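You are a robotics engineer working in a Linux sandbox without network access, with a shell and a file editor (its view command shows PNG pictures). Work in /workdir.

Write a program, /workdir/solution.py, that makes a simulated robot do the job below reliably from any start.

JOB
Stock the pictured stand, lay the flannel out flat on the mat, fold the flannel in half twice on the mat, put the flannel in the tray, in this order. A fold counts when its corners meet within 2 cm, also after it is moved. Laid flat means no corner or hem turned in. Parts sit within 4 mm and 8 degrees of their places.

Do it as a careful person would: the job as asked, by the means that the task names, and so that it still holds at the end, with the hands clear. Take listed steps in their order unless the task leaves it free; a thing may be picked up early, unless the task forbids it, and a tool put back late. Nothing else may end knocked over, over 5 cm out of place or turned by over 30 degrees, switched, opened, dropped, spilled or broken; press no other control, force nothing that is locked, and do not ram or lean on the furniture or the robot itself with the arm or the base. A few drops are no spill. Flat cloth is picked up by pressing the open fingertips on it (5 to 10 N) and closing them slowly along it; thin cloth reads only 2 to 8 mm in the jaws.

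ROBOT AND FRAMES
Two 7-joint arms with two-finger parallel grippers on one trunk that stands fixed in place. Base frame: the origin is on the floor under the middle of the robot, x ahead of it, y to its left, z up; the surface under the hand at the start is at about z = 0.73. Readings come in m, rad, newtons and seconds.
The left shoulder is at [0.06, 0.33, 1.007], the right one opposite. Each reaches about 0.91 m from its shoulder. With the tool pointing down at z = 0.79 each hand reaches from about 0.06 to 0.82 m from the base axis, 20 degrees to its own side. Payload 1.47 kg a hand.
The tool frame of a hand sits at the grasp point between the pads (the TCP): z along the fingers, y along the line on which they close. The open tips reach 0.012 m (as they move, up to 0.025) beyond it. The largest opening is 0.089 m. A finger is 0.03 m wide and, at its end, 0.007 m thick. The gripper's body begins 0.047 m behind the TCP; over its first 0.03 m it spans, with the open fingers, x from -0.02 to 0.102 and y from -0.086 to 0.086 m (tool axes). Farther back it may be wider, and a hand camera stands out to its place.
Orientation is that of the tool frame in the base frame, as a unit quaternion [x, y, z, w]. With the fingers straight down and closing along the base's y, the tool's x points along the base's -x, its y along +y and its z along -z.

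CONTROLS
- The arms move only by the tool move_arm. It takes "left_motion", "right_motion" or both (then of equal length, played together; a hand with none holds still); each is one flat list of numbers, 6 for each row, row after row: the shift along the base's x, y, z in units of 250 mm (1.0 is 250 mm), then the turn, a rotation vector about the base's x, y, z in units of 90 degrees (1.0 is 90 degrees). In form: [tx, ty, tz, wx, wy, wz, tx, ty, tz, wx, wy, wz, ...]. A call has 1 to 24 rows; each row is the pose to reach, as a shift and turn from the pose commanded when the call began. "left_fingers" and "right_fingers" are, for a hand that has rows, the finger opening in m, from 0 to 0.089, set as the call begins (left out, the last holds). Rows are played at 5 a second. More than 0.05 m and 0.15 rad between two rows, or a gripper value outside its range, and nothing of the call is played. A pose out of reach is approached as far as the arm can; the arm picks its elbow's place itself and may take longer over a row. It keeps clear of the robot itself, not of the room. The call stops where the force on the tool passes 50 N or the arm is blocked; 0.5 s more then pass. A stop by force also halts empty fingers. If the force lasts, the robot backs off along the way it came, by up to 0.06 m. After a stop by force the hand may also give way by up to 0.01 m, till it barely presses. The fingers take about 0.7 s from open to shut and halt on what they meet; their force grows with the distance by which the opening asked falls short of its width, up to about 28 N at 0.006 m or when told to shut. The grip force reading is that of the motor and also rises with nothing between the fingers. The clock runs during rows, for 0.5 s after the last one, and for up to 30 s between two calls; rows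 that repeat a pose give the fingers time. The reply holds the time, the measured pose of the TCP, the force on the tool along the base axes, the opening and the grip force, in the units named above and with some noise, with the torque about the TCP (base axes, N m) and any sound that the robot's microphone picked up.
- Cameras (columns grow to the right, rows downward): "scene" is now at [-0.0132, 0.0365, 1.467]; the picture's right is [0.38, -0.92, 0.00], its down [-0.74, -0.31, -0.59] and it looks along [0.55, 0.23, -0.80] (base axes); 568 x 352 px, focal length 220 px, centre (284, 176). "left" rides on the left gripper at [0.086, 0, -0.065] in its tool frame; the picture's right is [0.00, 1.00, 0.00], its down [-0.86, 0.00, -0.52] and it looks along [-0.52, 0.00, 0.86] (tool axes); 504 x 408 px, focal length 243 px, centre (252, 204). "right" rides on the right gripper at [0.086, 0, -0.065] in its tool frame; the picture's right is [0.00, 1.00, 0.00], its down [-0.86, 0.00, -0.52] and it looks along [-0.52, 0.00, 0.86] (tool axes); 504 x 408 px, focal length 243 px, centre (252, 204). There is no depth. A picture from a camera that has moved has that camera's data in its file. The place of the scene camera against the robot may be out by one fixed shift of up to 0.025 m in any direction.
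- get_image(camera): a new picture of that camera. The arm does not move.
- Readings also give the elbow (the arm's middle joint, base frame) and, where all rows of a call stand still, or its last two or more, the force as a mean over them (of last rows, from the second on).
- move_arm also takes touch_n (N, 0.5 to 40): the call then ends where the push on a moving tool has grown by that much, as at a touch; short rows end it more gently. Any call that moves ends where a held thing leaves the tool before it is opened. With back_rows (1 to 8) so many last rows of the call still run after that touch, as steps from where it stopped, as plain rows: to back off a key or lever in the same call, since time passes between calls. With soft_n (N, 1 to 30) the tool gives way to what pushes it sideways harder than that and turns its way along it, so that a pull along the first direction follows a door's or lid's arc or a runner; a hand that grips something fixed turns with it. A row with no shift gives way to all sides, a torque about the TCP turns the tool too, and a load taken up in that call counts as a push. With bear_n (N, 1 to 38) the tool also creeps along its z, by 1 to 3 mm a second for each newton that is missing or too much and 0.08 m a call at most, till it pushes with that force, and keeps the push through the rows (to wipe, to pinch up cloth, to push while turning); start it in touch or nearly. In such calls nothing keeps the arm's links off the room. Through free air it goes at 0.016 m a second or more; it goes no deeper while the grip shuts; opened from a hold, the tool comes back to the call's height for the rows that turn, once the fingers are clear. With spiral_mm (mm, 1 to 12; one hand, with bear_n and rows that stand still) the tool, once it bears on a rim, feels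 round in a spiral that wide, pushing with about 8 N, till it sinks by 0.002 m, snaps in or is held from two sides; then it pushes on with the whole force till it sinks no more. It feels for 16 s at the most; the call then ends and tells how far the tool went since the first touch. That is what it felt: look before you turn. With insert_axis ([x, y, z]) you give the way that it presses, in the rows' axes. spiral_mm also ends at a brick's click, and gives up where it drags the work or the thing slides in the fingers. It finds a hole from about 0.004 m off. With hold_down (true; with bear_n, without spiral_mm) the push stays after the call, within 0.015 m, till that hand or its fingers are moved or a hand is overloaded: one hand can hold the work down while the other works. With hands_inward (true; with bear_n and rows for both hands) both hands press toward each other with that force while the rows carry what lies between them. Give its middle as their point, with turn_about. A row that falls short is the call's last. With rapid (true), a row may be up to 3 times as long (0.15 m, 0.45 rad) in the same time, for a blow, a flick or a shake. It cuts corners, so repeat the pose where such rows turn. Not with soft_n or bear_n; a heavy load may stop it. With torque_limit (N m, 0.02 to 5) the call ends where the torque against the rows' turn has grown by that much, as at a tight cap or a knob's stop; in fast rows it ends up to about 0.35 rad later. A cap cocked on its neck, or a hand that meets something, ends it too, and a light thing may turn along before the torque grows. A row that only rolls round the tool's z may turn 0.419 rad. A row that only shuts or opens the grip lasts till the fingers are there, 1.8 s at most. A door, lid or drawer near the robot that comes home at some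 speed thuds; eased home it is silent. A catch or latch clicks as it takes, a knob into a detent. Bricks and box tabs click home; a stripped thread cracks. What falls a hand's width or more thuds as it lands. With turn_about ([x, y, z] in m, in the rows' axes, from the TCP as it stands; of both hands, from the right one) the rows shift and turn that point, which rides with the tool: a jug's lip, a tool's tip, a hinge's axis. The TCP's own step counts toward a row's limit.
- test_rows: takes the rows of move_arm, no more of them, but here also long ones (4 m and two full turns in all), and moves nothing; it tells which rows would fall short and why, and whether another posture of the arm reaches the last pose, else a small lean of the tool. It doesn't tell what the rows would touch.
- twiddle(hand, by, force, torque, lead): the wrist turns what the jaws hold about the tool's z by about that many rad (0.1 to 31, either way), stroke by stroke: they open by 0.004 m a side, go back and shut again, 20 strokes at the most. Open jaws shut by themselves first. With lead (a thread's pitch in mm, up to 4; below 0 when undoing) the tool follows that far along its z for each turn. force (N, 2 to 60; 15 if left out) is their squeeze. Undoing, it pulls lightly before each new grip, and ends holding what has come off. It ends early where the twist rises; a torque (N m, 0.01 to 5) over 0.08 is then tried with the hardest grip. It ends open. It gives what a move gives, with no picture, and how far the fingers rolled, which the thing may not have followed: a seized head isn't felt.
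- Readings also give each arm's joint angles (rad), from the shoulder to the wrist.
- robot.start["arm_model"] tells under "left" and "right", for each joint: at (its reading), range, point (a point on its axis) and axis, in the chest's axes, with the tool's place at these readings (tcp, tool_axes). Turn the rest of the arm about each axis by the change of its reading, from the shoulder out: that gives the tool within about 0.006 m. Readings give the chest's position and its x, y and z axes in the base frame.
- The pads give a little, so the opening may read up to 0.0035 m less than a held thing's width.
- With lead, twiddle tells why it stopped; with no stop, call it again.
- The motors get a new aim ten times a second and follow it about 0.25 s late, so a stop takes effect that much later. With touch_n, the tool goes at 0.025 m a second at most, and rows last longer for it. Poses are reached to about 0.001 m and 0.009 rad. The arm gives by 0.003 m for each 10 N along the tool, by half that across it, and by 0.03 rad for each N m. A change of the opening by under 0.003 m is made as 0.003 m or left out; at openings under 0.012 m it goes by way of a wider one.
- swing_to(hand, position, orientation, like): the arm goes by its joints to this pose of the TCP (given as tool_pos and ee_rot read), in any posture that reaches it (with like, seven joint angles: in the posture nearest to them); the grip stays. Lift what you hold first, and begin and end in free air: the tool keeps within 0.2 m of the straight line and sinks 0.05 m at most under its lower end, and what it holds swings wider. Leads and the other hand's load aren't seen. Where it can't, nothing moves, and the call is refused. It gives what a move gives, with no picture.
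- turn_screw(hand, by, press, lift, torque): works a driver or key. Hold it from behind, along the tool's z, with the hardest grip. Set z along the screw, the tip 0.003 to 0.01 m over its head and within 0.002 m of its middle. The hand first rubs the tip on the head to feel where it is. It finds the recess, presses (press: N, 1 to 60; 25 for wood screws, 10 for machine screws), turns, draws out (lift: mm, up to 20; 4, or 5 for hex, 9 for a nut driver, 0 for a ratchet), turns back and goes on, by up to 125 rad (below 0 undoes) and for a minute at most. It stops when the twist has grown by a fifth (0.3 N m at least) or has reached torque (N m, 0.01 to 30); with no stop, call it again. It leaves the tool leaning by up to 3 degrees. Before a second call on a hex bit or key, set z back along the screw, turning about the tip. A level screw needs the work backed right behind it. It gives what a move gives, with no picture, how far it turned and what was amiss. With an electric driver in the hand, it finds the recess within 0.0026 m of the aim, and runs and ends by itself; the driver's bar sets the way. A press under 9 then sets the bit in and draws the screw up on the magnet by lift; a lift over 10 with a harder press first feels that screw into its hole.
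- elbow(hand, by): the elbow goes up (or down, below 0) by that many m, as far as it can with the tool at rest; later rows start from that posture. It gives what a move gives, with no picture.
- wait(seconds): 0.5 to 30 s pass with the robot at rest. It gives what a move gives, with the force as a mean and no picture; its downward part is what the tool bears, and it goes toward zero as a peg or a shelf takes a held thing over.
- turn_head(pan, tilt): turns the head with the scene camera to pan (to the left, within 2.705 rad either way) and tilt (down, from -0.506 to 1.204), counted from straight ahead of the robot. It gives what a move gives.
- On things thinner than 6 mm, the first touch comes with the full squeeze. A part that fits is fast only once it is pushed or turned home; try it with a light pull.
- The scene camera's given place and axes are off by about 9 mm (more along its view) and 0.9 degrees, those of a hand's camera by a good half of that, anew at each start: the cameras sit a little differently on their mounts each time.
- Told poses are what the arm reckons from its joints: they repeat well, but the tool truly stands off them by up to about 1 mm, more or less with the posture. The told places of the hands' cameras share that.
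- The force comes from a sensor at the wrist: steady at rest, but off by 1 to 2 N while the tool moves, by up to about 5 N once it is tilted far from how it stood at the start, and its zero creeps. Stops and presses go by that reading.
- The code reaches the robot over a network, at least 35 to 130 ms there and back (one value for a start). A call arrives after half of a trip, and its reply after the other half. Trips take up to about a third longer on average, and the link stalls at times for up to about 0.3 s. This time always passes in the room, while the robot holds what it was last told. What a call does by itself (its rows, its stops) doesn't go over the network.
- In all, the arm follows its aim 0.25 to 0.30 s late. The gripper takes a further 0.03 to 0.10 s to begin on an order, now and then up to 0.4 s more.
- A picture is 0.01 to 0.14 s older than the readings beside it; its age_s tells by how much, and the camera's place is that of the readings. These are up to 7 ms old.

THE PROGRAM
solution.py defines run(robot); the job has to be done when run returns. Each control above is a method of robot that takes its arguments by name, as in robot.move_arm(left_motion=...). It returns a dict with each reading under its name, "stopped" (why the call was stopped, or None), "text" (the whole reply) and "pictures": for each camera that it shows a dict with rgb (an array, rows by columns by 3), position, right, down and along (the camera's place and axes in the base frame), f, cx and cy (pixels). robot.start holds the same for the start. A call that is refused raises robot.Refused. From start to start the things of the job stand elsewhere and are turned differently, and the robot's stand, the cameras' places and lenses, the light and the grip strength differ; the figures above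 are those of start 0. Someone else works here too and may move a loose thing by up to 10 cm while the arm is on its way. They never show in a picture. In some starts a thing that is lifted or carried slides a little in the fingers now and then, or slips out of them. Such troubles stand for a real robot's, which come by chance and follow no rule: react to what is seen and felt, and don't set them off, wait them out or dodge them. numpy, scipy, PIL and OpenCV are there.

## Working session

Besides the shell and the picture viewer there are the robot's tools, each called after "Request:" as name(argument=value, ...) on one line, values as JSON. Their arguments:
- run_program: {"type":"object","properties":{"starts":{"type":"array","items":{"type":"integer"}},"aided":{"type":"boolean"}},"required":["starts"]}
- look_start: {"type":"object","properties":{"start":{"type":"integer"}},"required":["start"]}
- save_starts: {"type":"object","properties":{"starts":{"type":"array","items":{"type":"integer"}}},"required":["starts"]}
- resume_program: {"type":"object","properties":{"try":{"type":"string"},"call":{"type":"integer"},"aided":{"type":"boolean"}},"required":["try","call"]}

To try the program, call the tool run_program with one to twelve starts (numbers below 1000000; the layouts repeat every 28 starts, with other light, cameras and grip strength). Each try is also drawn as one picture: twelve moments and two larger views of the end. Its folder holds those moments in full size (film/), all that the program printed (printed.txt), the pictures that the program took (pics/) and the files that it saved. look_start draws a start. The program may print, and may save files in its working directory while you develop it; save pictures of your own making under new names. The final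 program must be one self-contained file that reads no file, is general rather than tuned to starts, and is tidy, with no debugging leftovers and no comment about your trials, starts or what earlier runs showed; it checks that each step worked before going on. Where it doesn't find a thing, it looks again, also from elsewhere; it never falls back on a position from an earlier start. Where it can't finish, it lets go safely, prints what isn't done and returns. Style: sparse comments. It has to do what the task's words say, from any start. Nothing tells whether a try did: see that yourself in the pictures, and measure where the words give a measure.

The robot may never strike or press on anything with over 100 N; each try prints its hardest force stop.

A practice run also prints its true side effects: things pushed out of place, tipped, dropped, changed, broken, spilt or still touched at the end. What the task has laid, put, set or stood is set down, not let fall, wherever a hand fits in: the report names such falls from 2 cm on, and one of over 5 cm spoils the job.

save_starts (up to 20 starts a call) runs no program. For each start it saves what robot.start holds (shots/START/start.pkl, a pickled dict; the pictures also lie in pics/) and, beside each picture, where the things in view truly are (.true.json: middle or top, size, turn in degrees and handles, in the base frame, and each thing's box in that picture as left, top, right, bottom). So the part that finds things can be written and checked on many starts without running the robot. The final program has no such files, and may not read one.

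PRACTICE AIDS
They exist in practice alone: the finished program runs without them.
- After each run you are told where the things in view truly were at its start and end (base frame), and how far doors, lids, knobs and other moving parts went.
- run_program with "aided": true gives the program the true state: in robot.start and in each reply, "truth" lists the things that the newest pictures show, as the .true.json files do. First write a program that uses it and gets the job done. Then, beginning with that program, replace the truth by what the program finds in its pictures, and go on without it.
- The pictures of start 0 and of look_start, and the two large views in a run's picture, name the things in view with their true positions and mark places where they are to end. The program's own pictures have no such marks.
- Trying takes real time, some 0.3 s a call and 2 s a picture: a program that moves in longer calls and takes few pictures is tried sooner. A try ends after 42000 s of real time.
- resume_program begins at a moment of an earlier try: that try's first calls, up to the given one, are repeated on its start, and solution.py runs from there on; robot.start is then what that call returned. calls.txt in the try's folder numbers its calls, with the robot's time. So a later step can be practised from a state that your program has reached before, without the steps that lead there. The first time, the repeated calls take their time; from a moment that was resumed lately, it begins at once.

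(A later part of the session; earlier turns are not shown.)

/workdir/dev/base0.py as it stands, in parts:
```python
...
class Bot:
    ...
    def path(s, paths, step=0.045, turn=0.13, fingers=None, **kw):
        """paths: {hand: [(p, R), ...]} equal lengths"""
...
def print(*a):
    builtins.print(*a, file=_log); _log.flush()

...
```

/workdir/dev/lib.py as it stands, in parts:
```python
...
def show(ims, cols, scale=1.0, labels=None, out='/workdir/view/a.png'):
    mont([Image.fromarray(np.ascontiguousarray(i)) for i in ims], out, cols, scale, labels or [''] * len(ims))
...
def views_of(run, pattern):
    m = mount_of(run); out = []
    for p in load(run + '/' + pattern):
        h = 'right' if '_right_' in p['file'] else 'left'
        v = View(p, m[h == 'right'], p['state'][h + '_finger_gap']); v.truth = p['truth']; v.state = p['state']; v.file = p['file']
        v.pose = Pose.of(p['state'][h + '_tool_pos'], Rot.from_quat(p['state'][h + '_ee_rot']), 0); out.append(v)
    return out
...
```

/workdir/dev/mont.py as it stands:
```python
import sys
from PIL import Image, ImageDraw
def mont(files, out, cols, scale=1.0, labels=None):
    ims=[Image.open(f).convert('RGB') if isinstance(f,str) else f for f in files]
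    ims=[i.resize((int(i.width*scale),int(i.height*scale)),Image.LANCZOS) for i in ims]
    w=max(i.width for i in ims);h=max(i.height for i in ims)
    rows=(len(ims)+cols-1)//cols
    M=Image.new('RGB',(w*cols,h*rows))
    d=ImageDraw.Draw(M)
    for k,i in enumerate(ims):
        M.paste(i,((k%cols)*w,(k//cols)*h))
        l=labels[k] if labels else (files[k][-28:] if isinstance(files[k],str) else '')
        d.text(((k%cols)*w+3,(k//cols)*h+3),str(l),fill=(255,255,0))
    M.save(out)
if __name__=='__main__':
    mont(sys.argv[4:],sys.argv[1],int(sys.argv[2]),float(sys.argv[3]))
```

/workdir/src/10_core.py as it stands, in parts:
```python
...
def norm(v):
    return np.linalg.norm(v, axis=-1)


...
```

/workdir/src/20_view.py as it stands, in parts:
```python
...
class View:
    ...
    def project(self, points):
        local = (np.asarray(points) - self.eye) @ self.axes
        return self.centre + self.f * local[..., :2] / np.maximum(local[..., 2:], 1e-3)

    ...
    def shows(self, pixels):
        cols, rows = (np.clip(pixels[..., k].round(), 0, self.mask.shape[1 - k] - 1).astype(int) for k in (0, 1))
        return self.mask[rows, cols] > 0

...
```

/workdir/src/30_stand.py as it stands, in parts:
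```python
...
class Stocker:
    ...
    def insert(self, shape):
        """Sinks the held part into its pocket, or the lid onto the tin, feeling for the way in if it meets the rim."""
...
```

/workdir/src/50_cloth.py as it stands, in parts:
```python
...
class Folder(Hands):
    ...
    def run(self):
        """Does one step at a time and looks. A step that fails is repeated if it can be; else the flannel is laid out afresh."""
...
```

```bash
cd /workdir; mkdir -p view; cat dev/tops.py; cat dev/lib.py; ls runs/048_start324 | tail -40; cat src/20_view.py
```

```text
"""tops.py cols cell run... : the top views of the cloth, one row per run"""
import sys; sys.path.insert(0,'/workdir/dev')
from lib import *
cols=int(sys.argv[1]); px=int(sys.argv[2]); ims=[];lab=[]
for r in sys.argv[3:]:
    vs=[v for v in views_of('runs/'+r,'p*_left_view_of.pkl') if 'flannel' in v.truth]
    vs=[v for v in vs if norm(v.eye[:2]-v.truth['flannel']['centre'][:2])<.25]
    for v in vs[-cols:] if cols<0 else vs[:cols]:
        T=v.truth['flannel']; pl=Plan(T['centre'],.46,.46/px,.732); im=pl.draw(v,v.rgb)[0]
        for k,q in enumerate(T['own_corners']):
            x=tuple(pl.pixel(v.on_plane(v.project(q),.732)).round().astype(int).tolist()); cv2.circle(im,x,2,(255,255,0)); cv2.putText(im,str(k),(x[0]+3,x[1]),0,.35,(255,255,0))
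        ims.append(im);lab.append('%s %s %.2f'%(r.split('start')[1],v.file.split('/')[-1][:4],T['lies_open']))
    while len(ims)%cols: ims.append(np.zeros((px,px,3),np.uint8));lab.append('')
show(ims,cols,1,lab)
"""Loads src/*.py into this namespace for offline work."""
import glob, pickle, sys, time
for _f in sorted(glob.glob('/workdir/src/*.py')):
    exec(compile(open(_f).read(), _f, 'exec'))
np.set_printoptions(precision=4, suppress=True, linewidth=200)
from PIL import Image
sys.path.insert(0, '/workdir/dev')
from mont import mont
def load(pattern):
    return [dict(pickle.load(open(f, 'rb')), file=f) for f in sorted(glob.glob(pattern))]
def show(ims, cols, scale=1.0, labels=None, out='/workdir/view/a.png'):
    mont([Image.fromarray(np.ascontiguousarray(i)) for i in ims], out, cols, scale, labels or [''] * len(ims))
NAMES = {'stand': 'polishing stand', 'tin': 'wax tin', 'lid': 'wax tin lid', 'block': 'buffing block', 'rouge': 'rouge bar', 'board': 'polishing board'}
def overlay(view, things, half=60, zoom=3, centre=None, ):
    c = view.project(things[0].p if centre is None else centre).round()
    im = cv2.resize(cv2.getRectSubPix(view.rgb, (2 * half + 1, 2 * half + 1), tuple(c)), None, fx=zoom, fy=zoom, interpolation=cv2.INTER_CUBIC)
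    for t in things:
        for q in t.edges_in(view)[1]:
            q = (q - c + half + .5) * zoom - .5
            cv2.circle(im, (int(round(q[0] * 8)), int(round(q[1] * 8))), 8, (0, 255, 255), -1, cv2.LINE_AA, 3)
    return im
def tilt_deg(t): return np.degrees(np.arccos(np.clip(t.axis[2], -1, 1)))
def yaw_deg(t): return np.degrees(angle_of(t.rot.apply([1, 0, 0])))
def layout(s):
    import json
    T = {}
    for f in glob.glob('/workdir/shots/%d/**/*.true.json' % (s % 28), recursive=True):
        t = json.load(open(f)); t = t if isinstance(t, list) else t.get('things', t)
        T.update({x['name']: x for x in t})
    return T
def against_truth(t): return ""
import re
def mount_of(run):
    t = open(run + '/log.txt').read()
    return [np.array(eval(x)) for x in re.findall(r"array\((\[[^]]*\])\)", t[t.index('wall'):].split('\n')[0])]
def views_of(run, pattern):
    m = mount_of(run); out = []
    for p in load(run + '/' + pattern):
        h = 'right' if '_right_' in p['file'] else 'left'
        v = View(p, m[h == 'right'], p['state'][h + '_finger_gap']); v.truth = p['truth']; v.state = p['state']; v.file = p['file']
        v.pose = Pose.of(p['state'][h + '_tool_pos'], Rot.from_quat(p['state'][h + '_ee_rot']), 0); out.append(v)
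    return out
def true_thing(shape, truth):
    t = truth[NAMES[shape.name]]
    return Thing(shape, t['centre'], turned(np.radians(t['yaw']))), t['tilt']
def cloth_truth(): return ''
def corner_truth(p): return ''
def dbg(*a): pass
def dbg_look(*a): pass
p240_right_take_tip.pkl
p248_right_dbgshut.pkl
p253_left_dbghang.pkl
p254_right_dbghang.pkl
p263_left_view_of.pkl
p270_left_take_both.pkl
p271_right_take_both.pkl
p278_left_dbgshut.pkl
p279_right_dbgshut.pkl
p282_left_dbghigh.pkl
p283_right_dbghigh.pkl
p286_left_dbgdown.pkl
p287_right_dbgdown.pkl
p294_left_view_of.pkl
p302_left_take_both.pkl
p303_right_take_both.pkl
p311_left_dbgshut.pkl
p320_right_dbgshut.pkl
p329_right_dbgundone.pkl
p338_right_dbgshut.pkl
p341_left_dbghigh.pkl
p342_right_dbghigh.pkl
p345_left_dbgdown.pkl
p346_right_dbgdown.pkl
p354_left_view_of.pkl
p357_right_view_of.pkl
p365_left_take_both.pkl
p366_right_take_both.pkl
p374_left_dbgshut.pkl
p375_right_dbgshut.pkl
p379_left_stow.pkl
p380_right_stow.pkl
p381_left_dbghigh.pkl
p382_right_dbghigh.pkl
p385_left_dbgdown.pkl
p386_right_dbgdown.pkl
p397_right_view_of.pkl
printed.txt
solution.py
trace.txt
# ---------------------------------------------------------------- pictures

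class View:
    """A picture with its camera; mount corrects the told camera (shift and turn in its own axes)."""

    def __init__(self, picture, mount, gap=OPEN):
        self.picture, self.rgb, self.gap = picture, picture["rgb"], gap
        told = np.column_stack([picture["right"], picture["down"], picture["along"]])
        self.eye = picture["position"] + told @ mount[:3]
        self.axes = told @ Rot.from_rotvec(mount[3:]).as_matrix()
        self.f, self.centre = picture["f"], np.array([picture["cx"], picture["cy"]]) - 0.5

    def project(self, points):
        local = (np.asarray(points) - self.eye) @ self.axes
        return self.centre + self.f * local[..., :2] / np.maximum(local[..., 2:], 1e-3)

    def rays(self, pixels):
        flat = (np.asarray(pixels, float) - self.centre) / self.f
        return np.concatenate([flat, np.ones(flat.shape[:-1] + (1,))], -1) @ self.axes.T

    def on_plane(self, pixels, z):
        rays = self.rays(pixels)
        return self.eye + rays * (z - self.eye[2]) / np.minimum(rays[..., 2:], -1e-3)

    def blank(self, outlines=()):
        """A mask of the picture without its border and without the hulls of these sets of pixels."""
        mask = np.pad(np.ones(np.subtract(self.rgb.shape[:2], 6), np.uint8), 3)
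        for pixels in outlines:
            hull = cv2.convexHull(np.clip(pixels, -2000, 2000).round().astype(np.int32))
            cv2.polylines(cv2.fillConvexPoly(mask, hull, 0), [hull], True, 0, 5)
        return mask

    @cached_property
    def mask(self):
        """The pixels that the hand's own fingers leave free."""
        fingers = [(finger_points(self.gap - 0.003, side, tip_reach(self.gap) - 0.002) - CAMERA_MOUNT) @ CAMERA_AXES for side in (-1, 1)]
        mask = self.blank(self.centre + self.f * local[:, :2] / local[:, 2:] for local in fingers)
        mask[int(self.centre[1] + 0.72 * self.f):] = 0
        return mask

    def masked(self, mask):
        view = copy.copy(self)
        view.mask = mask
        return view

    def without(self, things):
        return self.masked(self.mask & self.blank(self.project(thing.hull()) for thing in things))

    def shows(self, pixels):
        cols, rows = (np.clip(pixels[..., k].round(), 0, self.mask.shape[1 - k] - 1).astype(int) for k in (0, 1))
        return self.mask[rows, cols] > 0

    @cached_property
    def smooth(self):
        return cv2.GaussianBlur(self.rgb.astype(np.float32), (0, 0), 0.6) + 12

    @cached_property
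    def tones(self):
        """Brightness, red over green and green over blue, on log scales."""
        red, green, blue = np.log(self.smooth).transpose(2, 0, 1)
        return np.dstack([(red + green + blue) / 3, red - green, green - blue])


def sample(image, pixels):
    pixels = pixels.astype(np.float32)
    return cv2.remap(image, pixels[..., 0], pixels[..., 1], cv2.INTER_LINEAR, borderMode=cv2.BORDER_REPLICATE)


class Plan:
    """A square grid on a level plane, onto which pictures are drawn as seen from above."""

    def __init__(self, middle, size, cell, z=TABLE):
        self.count, self.cell, self.z = int(size / cell), cell, z
        self.corner = np.asarray(middle)[:2] + size / 2
        self.places = self.place(np.indices((self.count, self.count))[::-1].transpose(1, 2, 0))

    def place(self, pixels):
        return self.corner - np.asarray(pixels, float)[..., ::-1] * self.cell

    def pixel(self, places):
        return (self.corner - np.asarray(places)[..., :2])[..., ::-1] / self.cell

    def draw(self, view, image):
        """The image on this grid, and where the view shows the grid."""
        pixels = view.project(np.dstack([self.places, np.full(self.places.shape[:2], self.z)]))
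        return sample(image, pixels), view.shows(pixels)


def grain(plan, view):
    tone, seen = plan.draw(view, view.tones[..., 0])
    fine = cv2.GaussianBlur(tone, (0, 0), 0.8) - cv2.GaussianBlur(tone, (0, 0), 6)
    fine /= np.sqrt(cv2.GaussianBlur(fine ** 2, (0, 0), 8)) + 0.015
    return np.clip(128 + 50 * fine, 0, 255).astype(np.uint8), ndimage.binary_erosion(seen, iterations=10)


def same_spots(first, second):
    """Pixels of two grain pictures that show the same spots."""
    here = cv2.goodFeaturesToTrack(first[0], 150, 0.02, 12, mask=(first[1] & second[1]).astype(np.uint8), blockSize=9)
    if here is None:
        return np.zeros((2, 0, 2))
    there = cv2.calcOpticalFlowPyrLK(first[0], second[0], here, None, winSize=(25, 25), maxLevel=2)[0]
    pairs = [(a, b) for a, b in zip(here[:, 0], there[:, 0]) if norm(a - b) < 15 and np.corrcoef(
        cv2.getRectSubPix(first[0], (25, 25), a).ravel(), cv2.getRectSubPix(second[0], (25, 25), b).ravel())[0, 1] > 0.6]
    return np.reshape(pairs, (-1, 2, 2)).transpose(1, 0, 2)


def calibrate(pictures, middle):
    """The mount correction with which pictures from all round agree about the table and the board."""
    mount, plan = np.zeros(6), Plan(middle, 0.8, 0.0016)
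    for scale in (0.003, 0.001):
        views = [View(picture, mount) for picture in pictures]
        grains = [grain(plan, view) for view in views]
        links = []
        for pair in itertools.combinations(range(len(views)), 2):
            spots = plan.place(same_spots(*(grains[k] for k in pair)))
            links.append([(k, views[k].project(np.insert(places, 2, TABLE, 1))) for k, places in zip(pair, spots)])

        def misfit(guess):
            tried = [View(picture, guess) for picture in pictures]
            low, high = (np.vstack([tried[a].on_plane(pa, z) - tried[b].on_plane(pb, z) for (a, pa), (b, pb) in links])[:, :2]
                         for z in (TABLE, BOARD_TOP))
            return vec(np.where((norm(low) < norm(high))[:, None], low, high).ravel() / scale, guess[:3] / 0.01, guess[3:] / 0.02)

        mount = least_squares(misfit, mount, loss="cauchy", x_scale=0.005).x
    return mount
```

```bash
cd /workdir; sed -n 1,140p src/25_shape.py; nproc; free -g
```

```text
# ---------------------------------------------------------------- rigid things

def line(a, b, face, other_face, rounding=0.0, spacing=0.003):
    """Samples of an edge; each row holds a point, the tangent, the normals of the two faces, the rounding and whether it is sunken."""
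    a, b = np.asarray(a, float), np.asarray(b, float)
    count = max(2, round(norm(b - a) / spacing))
    return np.array([vec(a + (b - a) * (k + 0.5) / count, unit(b - a), face, other_face, rounding, 0) for k in range(count)])


def ring(z, radius, cap, wall=1.0, x=0.0):
    return np.array([vec(vec(x, 0) + radius * heading(a), z, left_of(heading(a)), 0, cap * UP, wall * heading(a), 0, 0, wall < 0)
                     for a in np.arange(0, 2 * PI, 0.003 / radius)])


def frame(z, size, cap, wall=1.0, x=0.0, **options):
    corners = np.array([[1, 1], [-1, 1], [-1, -1], [1, -1]]) * np.asarray(size) / 2 + [x, 0]
    return np.vstack([line(vec(a, z), vec(b, z), cap * UP, vec(wall * left_of(unit(a - b)), 0), **options)
                      for a, b in zip(corners, np.roll(corners, -1, 0))])


def posts(low, high, size, **options):
    return np.vstack([line(vec(corner * size / 2, low), vec(corner * size / 2, high), (corner[0], 0, 0), (0, corner[1], 0), **options)
                      for corner in grid((-1, 1), (-1, 1))])


class Shape:
    """A box, disc, rim or tent with the edges that pictures show of it; berth is the room that a hand leaves it."""

    def __init__(self, name, form, size, berth, *edges):
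        self.name, self.form, self.size, self.berth, self.edges = name, form, np.array(size), berth, np.vstack(edges)


POCKET_X = {"tin": -0.056, "block": 0.009, "rouge": 0.0675}
POCKET_DEPTH = 0.014
STAND = Shape("stand", "box", (0.19, 0.08, 0.022), 0.0015,
              frame(0.011, (0.19, 0.08), 1, spacing=0.005), ring(0.011, 0.0265, 1, 0, POCKET_X["tin"]),
              frame(0.011, (0.0355, 0.0515), 1, 0, POCKET_X["block"]), frame(0.011, (0.0235, 0.0235), 1, 0, POCKET_X["rouge"]))
TIN = Shape("tin", "disc", (0.052, 0.052, 0.032), 0.003,
            ring(0.016, 0.0245, 1), ring(0.011, 0.023, 1, -1), ring(0.0083, 0.026, 0), ring(-0.0157, 0.0255, -1))
LID = Shape("lid", "disc", (0.055, 0.055, 0.011), 0.003, ring(0.0056, 0.0255, 1), ring(-0.0055, 0.027, -1))
BLOCK = Shape("block", "box", (0.034, 0.05, 0.038), 0.003,
              frame(0.0137, (0.0245, 0.0407), 1, rounding=0.004), posts(-0.008, 0.0137, (0.0245, 0.0407), rounding=0.004),
              frame(-0.019, (0.034, 0.0497), -1), frame(-0.011, (0.032, 0.05), 0))
ROUGE = Shape("rouge", "box", (0.022, 0.022, 0.055), 0.003,
              frame(0.027, (0.0213, 0.0213), 1), frame(-0.027, (0.0213, 0.0213), -1), posts(-0.027, 0.027, (0.0213, 0.0213)))
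BOARD = Shape("board", "box", (0.33, 0.21, 0.01), 0.001, frame(0.005, (0.33, 0.21), 1, spacing=0.005))
MAT = Shape("mat", "box", (0.41, 0.44, 0.0), 0.0, frame(0, (0.41, 0.44), 1, spacing=0.005))
TRAY = Shape("tray", "rim", (0.235, 0.235, 0.022), 0.003, frame(0.011, (0.235, 0.235), 1, spacing=0.005))
LEAFLET = Shape("leaflet", "tent", (0.193, 0.42, 0.265), 0.009, frame(-0.1325, (0.193, 0.42), 1))
PARTS = (TIN, LID, BLOCK, ROUGE)


class Thing:
    """A shape with the place of its middle and its turn; score is the share of its edges that the pictures showed."""

    def __init__(self, shape, p, rot, score=0.0):
        self.shape, self.p, self.rot, self.score = shape, np.array(p, float), rot, score

    @property
    def axis(self):
        return self.rot.apply(UP)

    @property
    def tilt(self):
        return np.arccos(np.clip(self.axis[2], -1, 1))

    @property
    def level(self):
        return np.abs(self.rot.as_matrix()[2]).max() > 0.99999

    @property
    def yaw(self):
        return angle_of(self.rot.apply([1, 0, 0]))

    def point(self, local):
        return self.p + self.rot.apply(local)

    def local(self, points):
        return self.rot.apply(points - self.p, inverse=True)

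    def inside(self, other):
        """This thing in the frame of a pose or of another thing."""
        return Thing(self.shape, other.rot.apply(self.p - other.p, inverse=True), other.rot.inv() * self.rot, self.score)

    def carried_by(self, other):
        return Thing(self.shape, other.point(self.p), other.rot * self.rot, self.score)

    def hull(self):
        if self.shape.form == "disc":
            return self.point([vec(heading(a), z) * self.shape.size / 2 for a in np.arange(16) * PI / 8 for z in (-1, 1)])
        return self.point(grid(np.linspace(-1, 1, 9 if self.shape is STAND else 3), (-1, 0, 1), (-1, 1)) * self.shape.size / 2)

    def distance(self, points):
        """How far points are from the surface; below 0 inside."""
        local, half = self.local(points), self.shape.size / 2
        over = np.abs(local) - half
        if self.shape.form == "disc":
            over = np.column_stack([norm(local[:, :2]) - half[0], over[:, 2]])
        elif self.shape.form == "rim":
            over = np.column_stack([np.abs(over[:, :2].max(1) + 0.006) - 0.006, over[:, 2]])
        elif self.shape.form == "tent":
            over[:, 0] += (local[:, 2] + half[2]) * half[0] / (2 * half[2])
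        return norm(np.maximum(over, 0)) + np.minimum(over.max(1), 0)

    def inset(self, places):
        """How far places lie inside the outline of a level box; below 0 outside."""
        places = np.atleast_2d(places)[:, :2]
        return np.min(self.shape.size[:2] / 2 - np.abs(self.local(np.insert(places, 2, self.p[2], 1))[:, :2]), 1)

    def edges_in(self, view):
        """The points of the edges that a view shows, their pixels and the ways across them in the picture."""
        turn, edges = self.rot.as_matrix().T, self.shape.edges
        sight = turn @ (view.eye - self.p) - edges[:, :3]
        front = np.column_stack([np.sum(sight * edges[:, k:k + 3], 1) > 0 for k in (6, 9)])
        keep = np.select([edges[:, 12] > 0, edges[:, 13] > 0], [front[:, 0] != front[:, 1], front.all(1)], front.any(1))
        edges, sight = edges[keep], sight[keep]
        out = np.cross(edges[:, 3:6], sight)
        out *= (np.sign(np.sum(out * (edges[:, 6:9] + edges[:, 9:12]), 1)) / (norm(out) + 1e-9))[:, None]
        points = self.p + (edges[:, :3] + edges[:, 12:13] * out) @ turn
        pixels = view.project(points)
        along = view.project(points + 1e-4 * edges[:, 3:6] @ turn) - pixels
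        keep = view.shows(pixels)
        return points[keep], pixels[keep], (along[:, ::-1] * [1, -1] / (norm(along)[:, None] + 1e-12))[keep]


# ---------------------------------------------------------------- finding them by their edges

LOOSE = np.diag([1e3] * 3 + [10] * 3)
LEVEL = np.diag([1e3, 1e3, 1e10, 1e8, 1e8, 10])
RESTING = np.diag([1e3, 1e3, 1e6, 1e8, 1e8, 10])


def nearest_edges(view, pixels, across, span):
    """How far off the likeliest edge lies across each pixel, and how clear it is (0 to 1)."""
    steps = np.arange(-span - 1, span + 1.1, 0.5)
    profile = sample(view.smooth, pixels[:, None] + across[:, None] * steps[:, None])
    slope = norm(profile[:, 2:] - profile[:, :-2]) / profile.mean((1, 2))[:, None]
    clear = slope / (slope + 0.1)
    crests = (slope[:, 1:-1] >= slope[:, 2:]) & (slope[:, 1:-1] >= slope[:, :-2])
    best = np.argmax(crests * clear[:, 1:-1] * np.exp(-0.7 * (steps[2:-2] / span) ** 2), 1)
2
               total        used        free      shared  buff/cache   available
Mem:               3           0           3           0           0           3
Swap:              0           0           0
```

```bash
cd /workdir; cat > dev/corner_pics.py <<'E'
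"""corner_pics.py pattern run... : close crops round the packet's open corner, with true corners"""
import sys; sys.path.insert(0,'/workdir/dev')
from lib import *
ims=[];lab=[]
for r in sys.argv[2:]:
    for v in views_of('runs/'+r,sys.argv[1]):
        T=v.truth.get('flannel')
        if not T: continue
        c=np.array(T['own_corners']); worst=1000*max(norm(a-b) for a in c for b in c)
        if worst>60 or c[:,2].max()>.78: continue
        px=v.project(c.mean(0))
        if not v.shows(px[None])[0]: continue
        d=norm(c.mean(0)-v.eye); half=int(.045/d*v.f); z=240/(2*half+1)
        im=cv2.getRectSubPix(v.rgb,(2*half+1,2*half+1),tuple(px.round()))
        g=im.astype(np.float32); m=np.median(g[half-3:half+3,half-3:half+3]); 
        im=np.clip((g-g.mean())*2.2+128,0,255).astype(np.uint8)
        im=cv2.resize(im,(240,240),interpolation=cv2.INTER_CUBIC)
        for k,q in enumerate(c):
            x=((v.project(q)-px.round()+half+.5)*z-.5).round().astype(int); cv2.circle(im,tuple(x.tolist()),2,(255,255,0))
        ims.append(im); lab.append('%s %s d%.2f ALL%.0f'%(r.split('start')[1],v.file.split('/')[-1][:9],d,worst))
print(len(ims))
show(ims[:30],6,1,lab[:30])
E
python3 dev/corner_pics.py 'p*.pkl' 048_start324 048_start318 048_start320 048_start331
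```

```text
14
```

View /workdir/view/a.png

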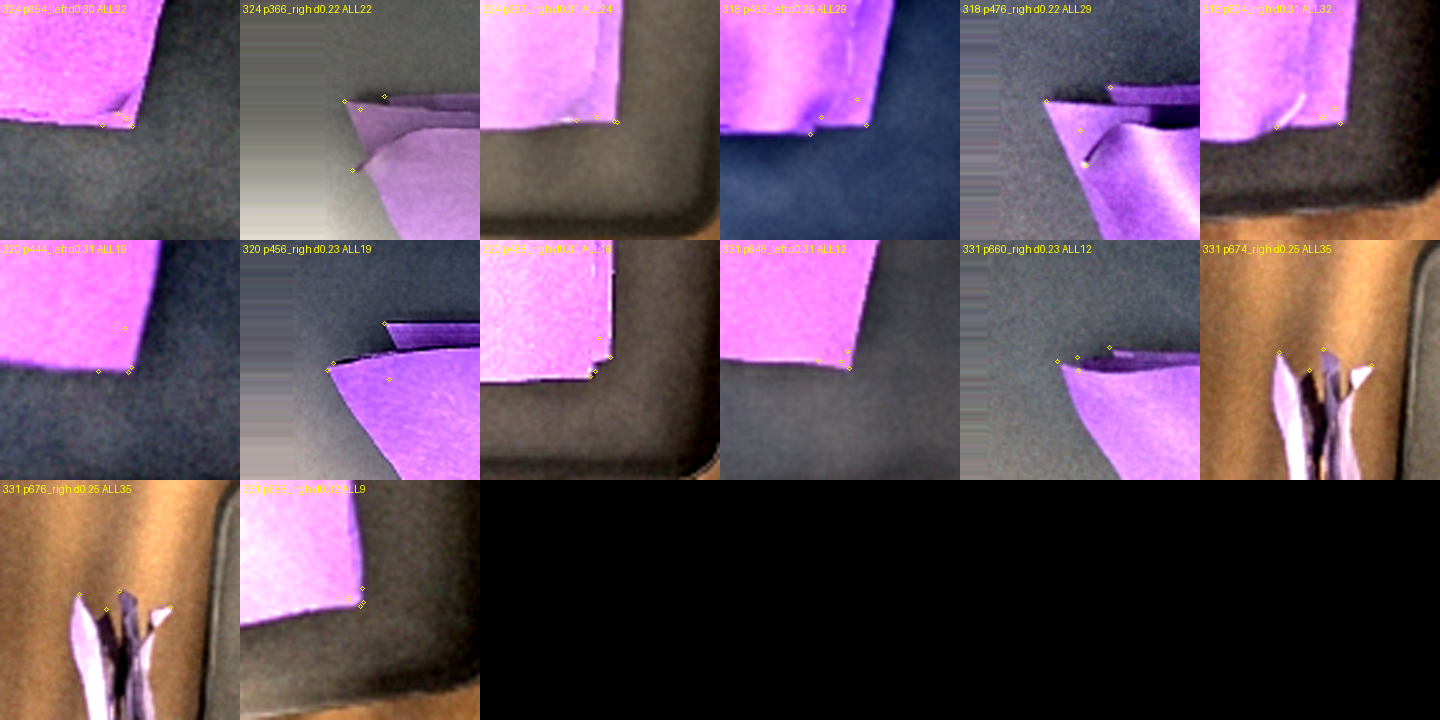

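```bash
cd /workdir; cat dev/hist.py; python3 dev/hist.py $(ls runs | grep ^048) | cut -c1-220
```

```text
"""hist.py run...: one line per step: what was held, result"""
import sys,re
for r in sys.argv[1:]:
    print('==',r); held=[]; gaps=[]; out=''
    for l in open('/workdir/runs/%s/log.txt'%r):
        if l.startswith('near'): last=l.split()[1][0]+':'+re.search(r'c\d\[.*',l).group(0).replace(' ','')
        elif l.startswith('choose'): held.append('%s/%s'%(l.split()[1],''.join('FR'['False' in x] for x in re.findall(r'(True|False)',l)))); last=''
        elif l.startswith('pinch'): held.append((globals().get('last') or '')+' g'+','.join('%.1f'%(1000*float(x)) for x in re.findall(r'0\.\d+',l))); last=''
        elif l.startswith('stretched'): held.append('s%.0f'%(1000*float(l.split()[2])))
        elif l.startswith('outline'):
            m=re.search(r'uneven ([\d.]+).*open ([\d.]+) top [\d.]+ (.*)own (.*)',l)
            out='u%.0f o%s %sz%s'%(float(m.group(1)),m.group(2),m.group(3),[int(c.split(',')[2]) for c in m.group(4).split()]) if m else l[:40].strip()
        elif l.startswith('STEP'): print(' ',' '.join(held),'=>',out,l.split('->')[1].strip()); held=[]
        elif l.startswith(('!!','The ','Neither')): held.append('['+l.strip()[:50]+']')
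== 048_start310
  [!! 152 ['release', 'set_down'] ['left hand out of ] [!! 154 ['travel', 'unwind'] ['left hand out of rea] 3.59/RF r:c0[13,8,3] g1.6 l:c3[1,-1,1] g0.0 l:c3[1,0,1] g0.0 l:c3[1,2,1] g2.9 s304 => u57 o0.83  z[1, 1, 11, 1] 
  1.32/FF l:c2[-1,6,11] g2.9 r:c1[-1,15,1] g9.1 s305 => u14 o0.99  z[1, 1, 14, 1] 0 t=588
  2.66/FF r:c2[7,-4,14] g2.9 l:c3[-1,0,1] g2.9 s312 => u13 o0.98  z[3, 1, 2, 1] 0 t=663
  2.23/FF l:c0[0,0,3] g0.0 l:c0[0,0,1] g0.8 l:c0[3,1,8] g1.6 r:c1[1,2,1] g2.1 s319 => u271 o0.41  z[20, 17, 1, 1] 0 t=782
  3.72/FF [!! 524 ['raise_elbow', 'hover'] ['right hand out o] r:c2[5,67,1] g3.9 l:c0[-7,-77,22] g3.9 s319 => u145 o0.58  z[4, 1, 19, 13] 0 t=863
  3.57/FF [!! 569 ['raise_elbow', 'hover'] ['right hand out o] r:c2[7,8,19] g30.4 l:c1[-18,15,1] g2.9 s303 => u22 o0.94  z[6, 18, 3, 14] 0 t=931
  0.37/FF l:c0[-1,-2,6] g2.9 r:c3[-2,-9,14] g5.2 s310 => u7 o0.96  z[3, 1, 7, 1] 1 t=1011
  [!! 664 ['raise_elbow', 'hover'] ['right hand out o]  g2.1,2.9 => u177 o0.48 PAIRS 11 25 z[7, 20, 26, 3] 2 t=1061
== 048_start318
  6.39/ l:c1[-36,66,1] g3.6 => u211 o0.39  z[-14, 1, 1, 2] 0 t=341
  2.81/RF r:c1[-33,72,1] g2.8 l:c2[-6,55,1] g2.8 s205 => u114 o0.7  z[1, 15, 3, 1] 0 t=423
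  5.05/FF l:c2[65,-2,3] g12.0 r:c1[69,-8,14] g2.4 s233 => u91 o0.71  z[1, 12, 3, 1] 0 t=488
  5.13/ l:c3[-1,-1,1] g2.8 => u97 o0.76  z[1, 12, 3, 1] 0 t=525
  1.68/FF r:c0[0,1,1] g2.8 l:c3[-2,-1,1] g2.8 s316 => u7 o1.0  z[11, 14, 2, 12] 1 t=607
   g2.8,2.8 => u173 o0.51 PAIRS 14 21 z[12, 15, 1, 1] 2 t=662
   g3.2  g4.4 => u246 o0.27 ALL 29 z[1, 19, 2, 1] 3 t=724
  [!! 472 ['raise_elbow', 'hover'] ['right hand out o]  g4.0,4.4 => u247 o0.26 ALL 32 z[5, 24, 8, 6] 4 t=782
== 048_start319
  5.73/ => u271 o0.19  z[15, 1, 1, 5] 0 t=335
  5.66/ l:c0[14,5,15] g1.5 => u268 o0.2  z[7, 1, 1, 7] 0 t=369
  2.43/RF r:c0[2,0,7] g2.0 l:c3[-6,5,7] g4.0 s286 => u65 o0.82  z[10, 1, 1, 6] 0 t=440
  2.24/RF r:c0[6,0,10] g2.4 l:c3[-3,0,6] g2.9 s303 => u21 o0.95  z[5, 13, 1, 1] 0 t=509
  0.42/FF r:c0[0,-1,5] g2.0 l:c3[-1,-9,1] g2.9 s312 => u12 o0.97  z[7, 16, 1, 1] 1 t=573
   g2.9,2.4 => u172 o0.49 PAIRS 12 24 z[8, 18, 2, 6] 2 t=621
   g4.0  g4.0  g5.3 => u245 o0.27 ALL 38 z[1, 21, 3, 1] 0 t=702
  3.16/FF l:c3[-23,-145,1] g11.2 r:c3[-1,8,1] g3.3 s165 => u168 o0.51 PAIRS 10 16 z[1, 1, 8, 1] 0 t=780
  3.49/FF l:c0[0,-1,1] g2.9 r:c1[1,2,1] g2.9 s313 => u166 o0.52 PAIRS 21 27 z[6, 13, 1, 4] 0 t=851
  1.25/FF r:c1[-144,23,13] g2.4 l:c0[-148,5,6] g2.9 s318 => u156 o0.55 PAIRS 28 58 z[1, 1, 2, 1] 0 t=922
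  1.74/FF l:c3[-2,0,1] g2.4 r:c2[-1,2,2] g2.9 s314 => u10 o0.99  z[2, 1, 9, 12] 1 t=997
   g2.9,2.4 => u169 o0.5 PAIRS 7 15 z[1, 3, 8, 1] 2 t=1050
== 048_start320
  2.69/FF r:c0[2,11,10] g3.1 l:c3[-4,0,2] g3.1 s295 => u123 o0.61  z[20, 9, 1, 4] 0 t=379
  2.25/FF r:c1[1,-4,9] g1.9 l:c2[-34,-3,1] g2.8 s308 => u39 o0.9  z[1, 30, 5, 11] 0 t=461
  2.84/FF r:c0[2,2,1] g2.8 l:c3[0,-4,11] g2.8 s306 => u8 o1.0  z[12, 2, 1, 2] 1 t=538
  [!! 345 ['raise_elbow', 'hover'] ['right hand out o]  g2.8,0.0  g1.5 => u184 o0.5 PAIRS 8 20 z[17, 4, 1, 9] 2 t=607
  [!! 389 ['raise_elbow', 'hover'] ['right hand out o]  g4.0  g4.0  g5.9 => u247 o0.26 ALL 19 z[1, 15, 11, 1] 3 t=694
   g4.3,5.9 => u248 o0.26 ALL 16 z[5, 18, 17, 7] 4 t=760
== 048_start321
  [The stand is not fully stocked: the block was not ] 2.99/RF r:c0[13,-3,15] g1.6 [!! 291 ['raise_elbow', 'hover'] ['left hand out of] l:c3[0,-2,1] g2.9 s318 => u14 o0.97  z[1, 5, 1, 1] 0 t=474
  0.64/FF [!! 321 ['raise_elbow', 'hover'] ['left hand out of] l:c2[1,1,1] g2.9 r:c1[0,0,5] g2.9 s316 => u2 o0.98  z[1, 9, 12, 12] 1 t=548
   g2.9,2.4 => u169 o0.5 PAIRS 6 14 z[2, 12, 1, 1] 2 t=599
   g3.5  g2.4  g4.0  g4.0 => u190 o0.44 PAIRS 20 21 z[4, 12, 1, 1] 0 t=703
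  3.26/FF l:c2[5,-157,1] g12.8 r:c2[1,1,1] g1.9 s140 => u175 o0.53  z[1, 9, 4, 1] 0 t=776
  1.48/FF r:c1[7,2,9] g2.9 [!! 532 ['raise_elbow', 'hover'] ['left hand out of] l:c0[-2,-1,1] g2.9 s319 => u28 o0.98  z[13, 17, 1, 1] 0 t=848
  1.31/FF l:c2[2,1,1] g2.9 r:c1[11,2,17] g2.4 s316 => u21 o1.0  z[1, 10, 13, 23] 0 t=922
  1.11/FF r:c0[-2,1,1] g2.9 l:c1[4,1,10] g2.9 s318 => u14 o1.0  z[1, 1, 8, 28] 0 t=997
  0.86/FF l:c2[1,-1,8] g1.6 r:c1[1,-1,1] g1.6 s318 => u11 o0.98  z[1, 7, 10, 27] 1 t=1062
== 048_start324
  2.09/RF r:c0[0,5,1] g2.3 l:c3[-11,-3,1] g3.2 s296 => u70 o0.83  z[1, 11, 1, -11] 0 t=319
  1.16/FF l:c1[2,3,11] g2.7 r:c0[1,2,1] g2.7 s316 => u3 o1.0  z[10, 9, 1, 13] 1 t=387
   g2.7,2.7 => u171 o0.52 PAIRS 8 21 z[9, 1, 1, 15] 2 t=441
   g4.0  g4.4  g5.3 => u249 o0.26 ALL 22 z[1, 1, 2, 18] 3 t=522
   g4.8,6.3 => u248 o0.26 ALL 24 z[5, 7, 8, 22] 4 t=582
== 048_start325
  2.62/RF r:c0[-7,-13,6] g3.3 [!! 233 ['raise_elbow', 'hover'] ['left hand out of] l:c3[0,-1,1] g2.7 s308 => u14 o0.96  z[11, 5, 1, 1] 0 t=369
  0.83/FF l:c2[1,0,1] g2.7 r:c1[0,1,5] g2.4 s313 => outline 1.022 uneven -1.3 [0.341  0.3449 1 t=440
  [!! 305 ['raise_elbow', 'hover'] ['right hand out o]  g2.1,2.1 => u180 o0.5 PAIRS 29 37 z[7, 1, 1, 1] 2 t=491
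   g2.7  g3.3  g4.5 => u248 o0.26 ALL 31 z[10, 1, 4, 3] 3 t=576
   g6.9,3.6 => u246 o0.27 ALL 28 z[14, 5, 9, 8] 0 t=633
  4.94/FF l:c3[13,-154,8] g4.5 [!! 453 ['raise_elbow', 'hover'] ['right hand out o] r:c2[1,-1,12] g3.9 s168 => u272 o0.19 ALL 65 z[21, 11, 9, 27] 0 t=715
  3.83/FF l:c3[-75,-87,27] g6.9 r:c2[-83,17,21] g3.9 => u240 o0.29  z[1, 1, 1, 1] 0 t=788
  5.80/FF l:c0[0,-1,1] g2.4 r:c1[-48,91,1] g3.3 s199 => u105 o0.68  z[17, 22, 4, 6] 0 t=856
  1.52/FF r:c0[7,-5,17] g3.6 l:c3[2,0,5] g3.3 s286 => u18 o0.97  z[14, 1, 1, 1] 0 t=931
  0.65/FF r:c1[0,0,1] g2.7 [!! 640 ['raise_elbow', 'hover'] ['left hand out of] l:c2[-1,4,1] g2.7 s315 => u8 o0.99  z[1, 14, 12, 8] 1 t=1010
   g2.7,1.2  g2.7 => u176 o0.52 PAIRS 18 37 z[1, 14, 1, 1] 0 t=1077
== 048_start327
== 048_start330
  2.94/FF r:c0[2,6,4] g2.0 l:c3[1,-1,1] g2.7 s319 => u17 o0.97  z[1, 20, 1, 1] 0 t=401
  3.52/FF r:c0[2,3,1] g2.7 [!! 297 ['raise_elbow', 'hover'] ['left hand out of] l:c1[-2,20,20] g2.7 s297 => u8 o1.0  z[9, -5, 12, 14] 0 t=475
  0.25/FF l:c2[2,1,12] g2.7 r:c3[-1,-7,13] g2.7 s304 => u0 o0.99  z[1, 18, 9, 9] 1 t=546
  [!! 371 ['raise_elbow', 'hover'] ['left hand out of]  g3.2,2.7 => u167 o0.52 PAIRS 2 9 z[2, 1, 1, 9] 2 t=594
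   g4.0  g4.0  g4.0  g4.5 => u249 o0.26 ALL 82 z[3, 2, 1, 1] 3 t=691
   g4.5,5.3 => u248 o0.26 ALL 14 z[8, 7, 7, 5] 4 t=748
== 048_start331
  [!! 111 ['travel', 'take'] ['left hand out of reach] 2.96/RF r:c0[11,6,15] g1.6 l:c3[-2,-1,1] g2.9 s317 => u11 o0.98  z[1, 10, 1, 1] 0 t=398
  0.50/FF l:c2[0,-1,1] g2.9 r:c1[1,0,9] g1.9 s316 => u10 o0.99  z[1, 1, 15, 5] 1 t=470
   g2.9,1.9 => u181 o0.51 PAIRS 12 15 z[3, 2, 1, 2] 2 t=518
   g2.4  g2.4  g2.4  g2.4 => u188 o0.46 PAIRS 32 44 z[1, 1, 1, 6] 0 t=621
  3.40/FF r:c2[0,1,1] g2.9 [!! 471 ['travel', 'hover'] ['stopped in row 6 (rig] => u190 o0.5 PAIRS 32 47 z[1, 1, 1, 6] 0 t=671
  2.86/FF l:c3[42,-142,6] g3.2 r:c2[44,-142,1] g2.9 s319 => u175 o0.5 PAIRS 6 10 z[2, 5, 1, 1] 0 t=747
  1.51/FF l:c0[0,0,2] g2.9 r:c1[0,1,4] g2.4 s318 => u2 o0.98  z[10, 11, 1, 9] 1 t=818
  [!! 578 ['raise_elbow', 'hover'] ['right hand out o]  g2.9,2.9 => u167 o0.52 PAIRS 7 13 z[1, 13, 7, 1] 2 t=867
   g4.0  g6.7 => u248 o0.26 ALL 12 z[4, 1, 8, 4] 3 t=925
   g4.0,6.7 => u248 o0.26 ALL 9 z[7, 5, 14, 8] 4 t=986
== 048_start333
  5.33/ l:c3[0,2,7] g3.2 => u242 o0.28  z[10, 1, 1, 14] 0 t=308
  6.02/ l:c2[25,26,1] g5.1 => u194 o0.42  z[7, 1, 1, 14] 0 t=353
  5.37/ l:c3[1,4,14] g2.7 => u202 o0.46  z[10, 1, 1, 1] 0 t=384
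  5.31/ l:c2[-9,32,1] g3.5 => u172 o0.51  z[8, 1, 1, 1] 0 t=428
  5.52/ l:c3[1,-1,1] g2.7 => u194 o0.5  z[7, 1, 1, 1] 0 t=464
  5.48/ l:c2[-8,23,1] g4.9 => u186 o0.52  z[12, 1, 1, 1] 0 t=502
  5.44/ l:c3[0,-1,1] g2.4 => u182 o0.51  z[12, 1, 1, 1] 0 t=534
  5.87/ l:c2[-24,19,1] g5.9 => u194 o0.52  z[13, 1, 1, 1] 0 t=575
  5.18/ l:c2[-10,28,1] g5.7 => u208 o0.52  z[11, 1, 1, 1] 0 t=620
  4.76/ l:c3[2,0,1] g2.7 => u190 o0.53  z[16, 1, 1, 1] 0 t=658
  5.40/ l:c2[-3,17,1] g5.7 => u194 o0.55  z[9, 1, 1, 3] 0 t=697
  5.58/ l:c3[1,-1,3] g2.7 => u186 o0.54  z[8, 1, 1, 1] 0 t=733
  5.99/ l:c2[-23,20,1] g5.1 => u204 o0.55  z[9, 1, 1, 2] 0 t=773
  5.87/ l:c2[-10,28,1] g4.1 => u236 o0.55  z[11, 1, 1, 2] 0 t=816
  5.75/ l:c3[2,0,2] g2.7 => u191 o0.57  z[14, 1, 1, 1] 0 t=852
  5.61/ l:c2[-19,24,1] g4.3 => u231 o0.58  z[8, 1, 1, 1] 0 t=892
  5.71/ l:c3[1,0,1] g2.4 => u186 o0.57  z[14, 1, 1, 1] 0 t=925
  5.55/ l:c2[-23,21,1] g4.1 => u196 o0.58  z[10, 1, 1, 1] 0 t=973
  5.68/ l:c3[1,1,1] g2.7 => u170 o0.56  z[9, 1, 1, 1] 0 t=1010
  5.57/ l:c2[-21,23,1] g3.5 => u221 o0.55  z[7, 1, 1, 1] 0 t=1049
  5.80/ l:c2[-12,28,1] g4.1 => u169 o0.61  z[1, 1, 3, 1] 0 t=1091
== 048_start335
  2.43/FF r:c2[1,4,1] g3.1 [!! 249 ['raise_elbow', 'hover'] ['left hand out of] l:c3[-63,25,1] g1.9 s180 => u152 o0.53  z[1, 5, 11, 1] 0 t=391
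  2.56/FF l:c0[-1,-2,1] g2.8 r:c1[11,77,6] g2.5 s241 => u87 o0.75  z[8, 1, 21, 2] 0 t=464
  1.55/FF r:c0[6,1,8] g2.8 l:c3[-3,-1,2] g2.8 s318 => u7 o0.98  z[1, 1, 11, 1] 1 t=534
  [!! 364 ['raise_elbow', 'hover'] ['left hand out of]  g2.5,2.8 => u170 o0.52 PAIRS 10 18 z[3, 5, 6, 3] 2 t=583
   g3.1  g4.0  g4.0  g4.3 => u243 o0.28 ALL 56 z[1, 8, 6, 1] 0 t=689
  3.94/FF l:c3[-22,-137,1] g2.5 r:c3[6,1,1] g8.4 s165 => u224 o0.33 PAIRS 21 22 z[7, 19, 22, 21] 0 t=761
  2.75/RF [!! 520 ['raise_elbow', 'hover'] ['right hand out o] r:c0[0,-4,7] g3.1 l:c3[33,-13,21] g3.1 s310 => u217 o0.35 PAIRS 15 54 z[4, 19, 36, 19] 0 t=848
  4.45/RF r:c0[6,-3,4] g3.1 l:c2[-135,99,35] g3.1 s245 => u213 o0.36 PAIRS 25 40 z[9, 1, 6, 1] 0 t=922
  3.01/RF r:c0[1,3,9] g2.8 l:c1[-19,7,1] g2.8 s285 => u22 o0.94  z[4, 23, 27, 2] 0 t=994
  0.65/FF [!! 656 ['raise_elbow', 'hover'] ['left hand out of] l:c2[0,5,27] g2.8 r:c3[0,-1,2] g2.8 s317 => u17 o0.97  z[2, 1, 3, 14] 0 t=1070
```

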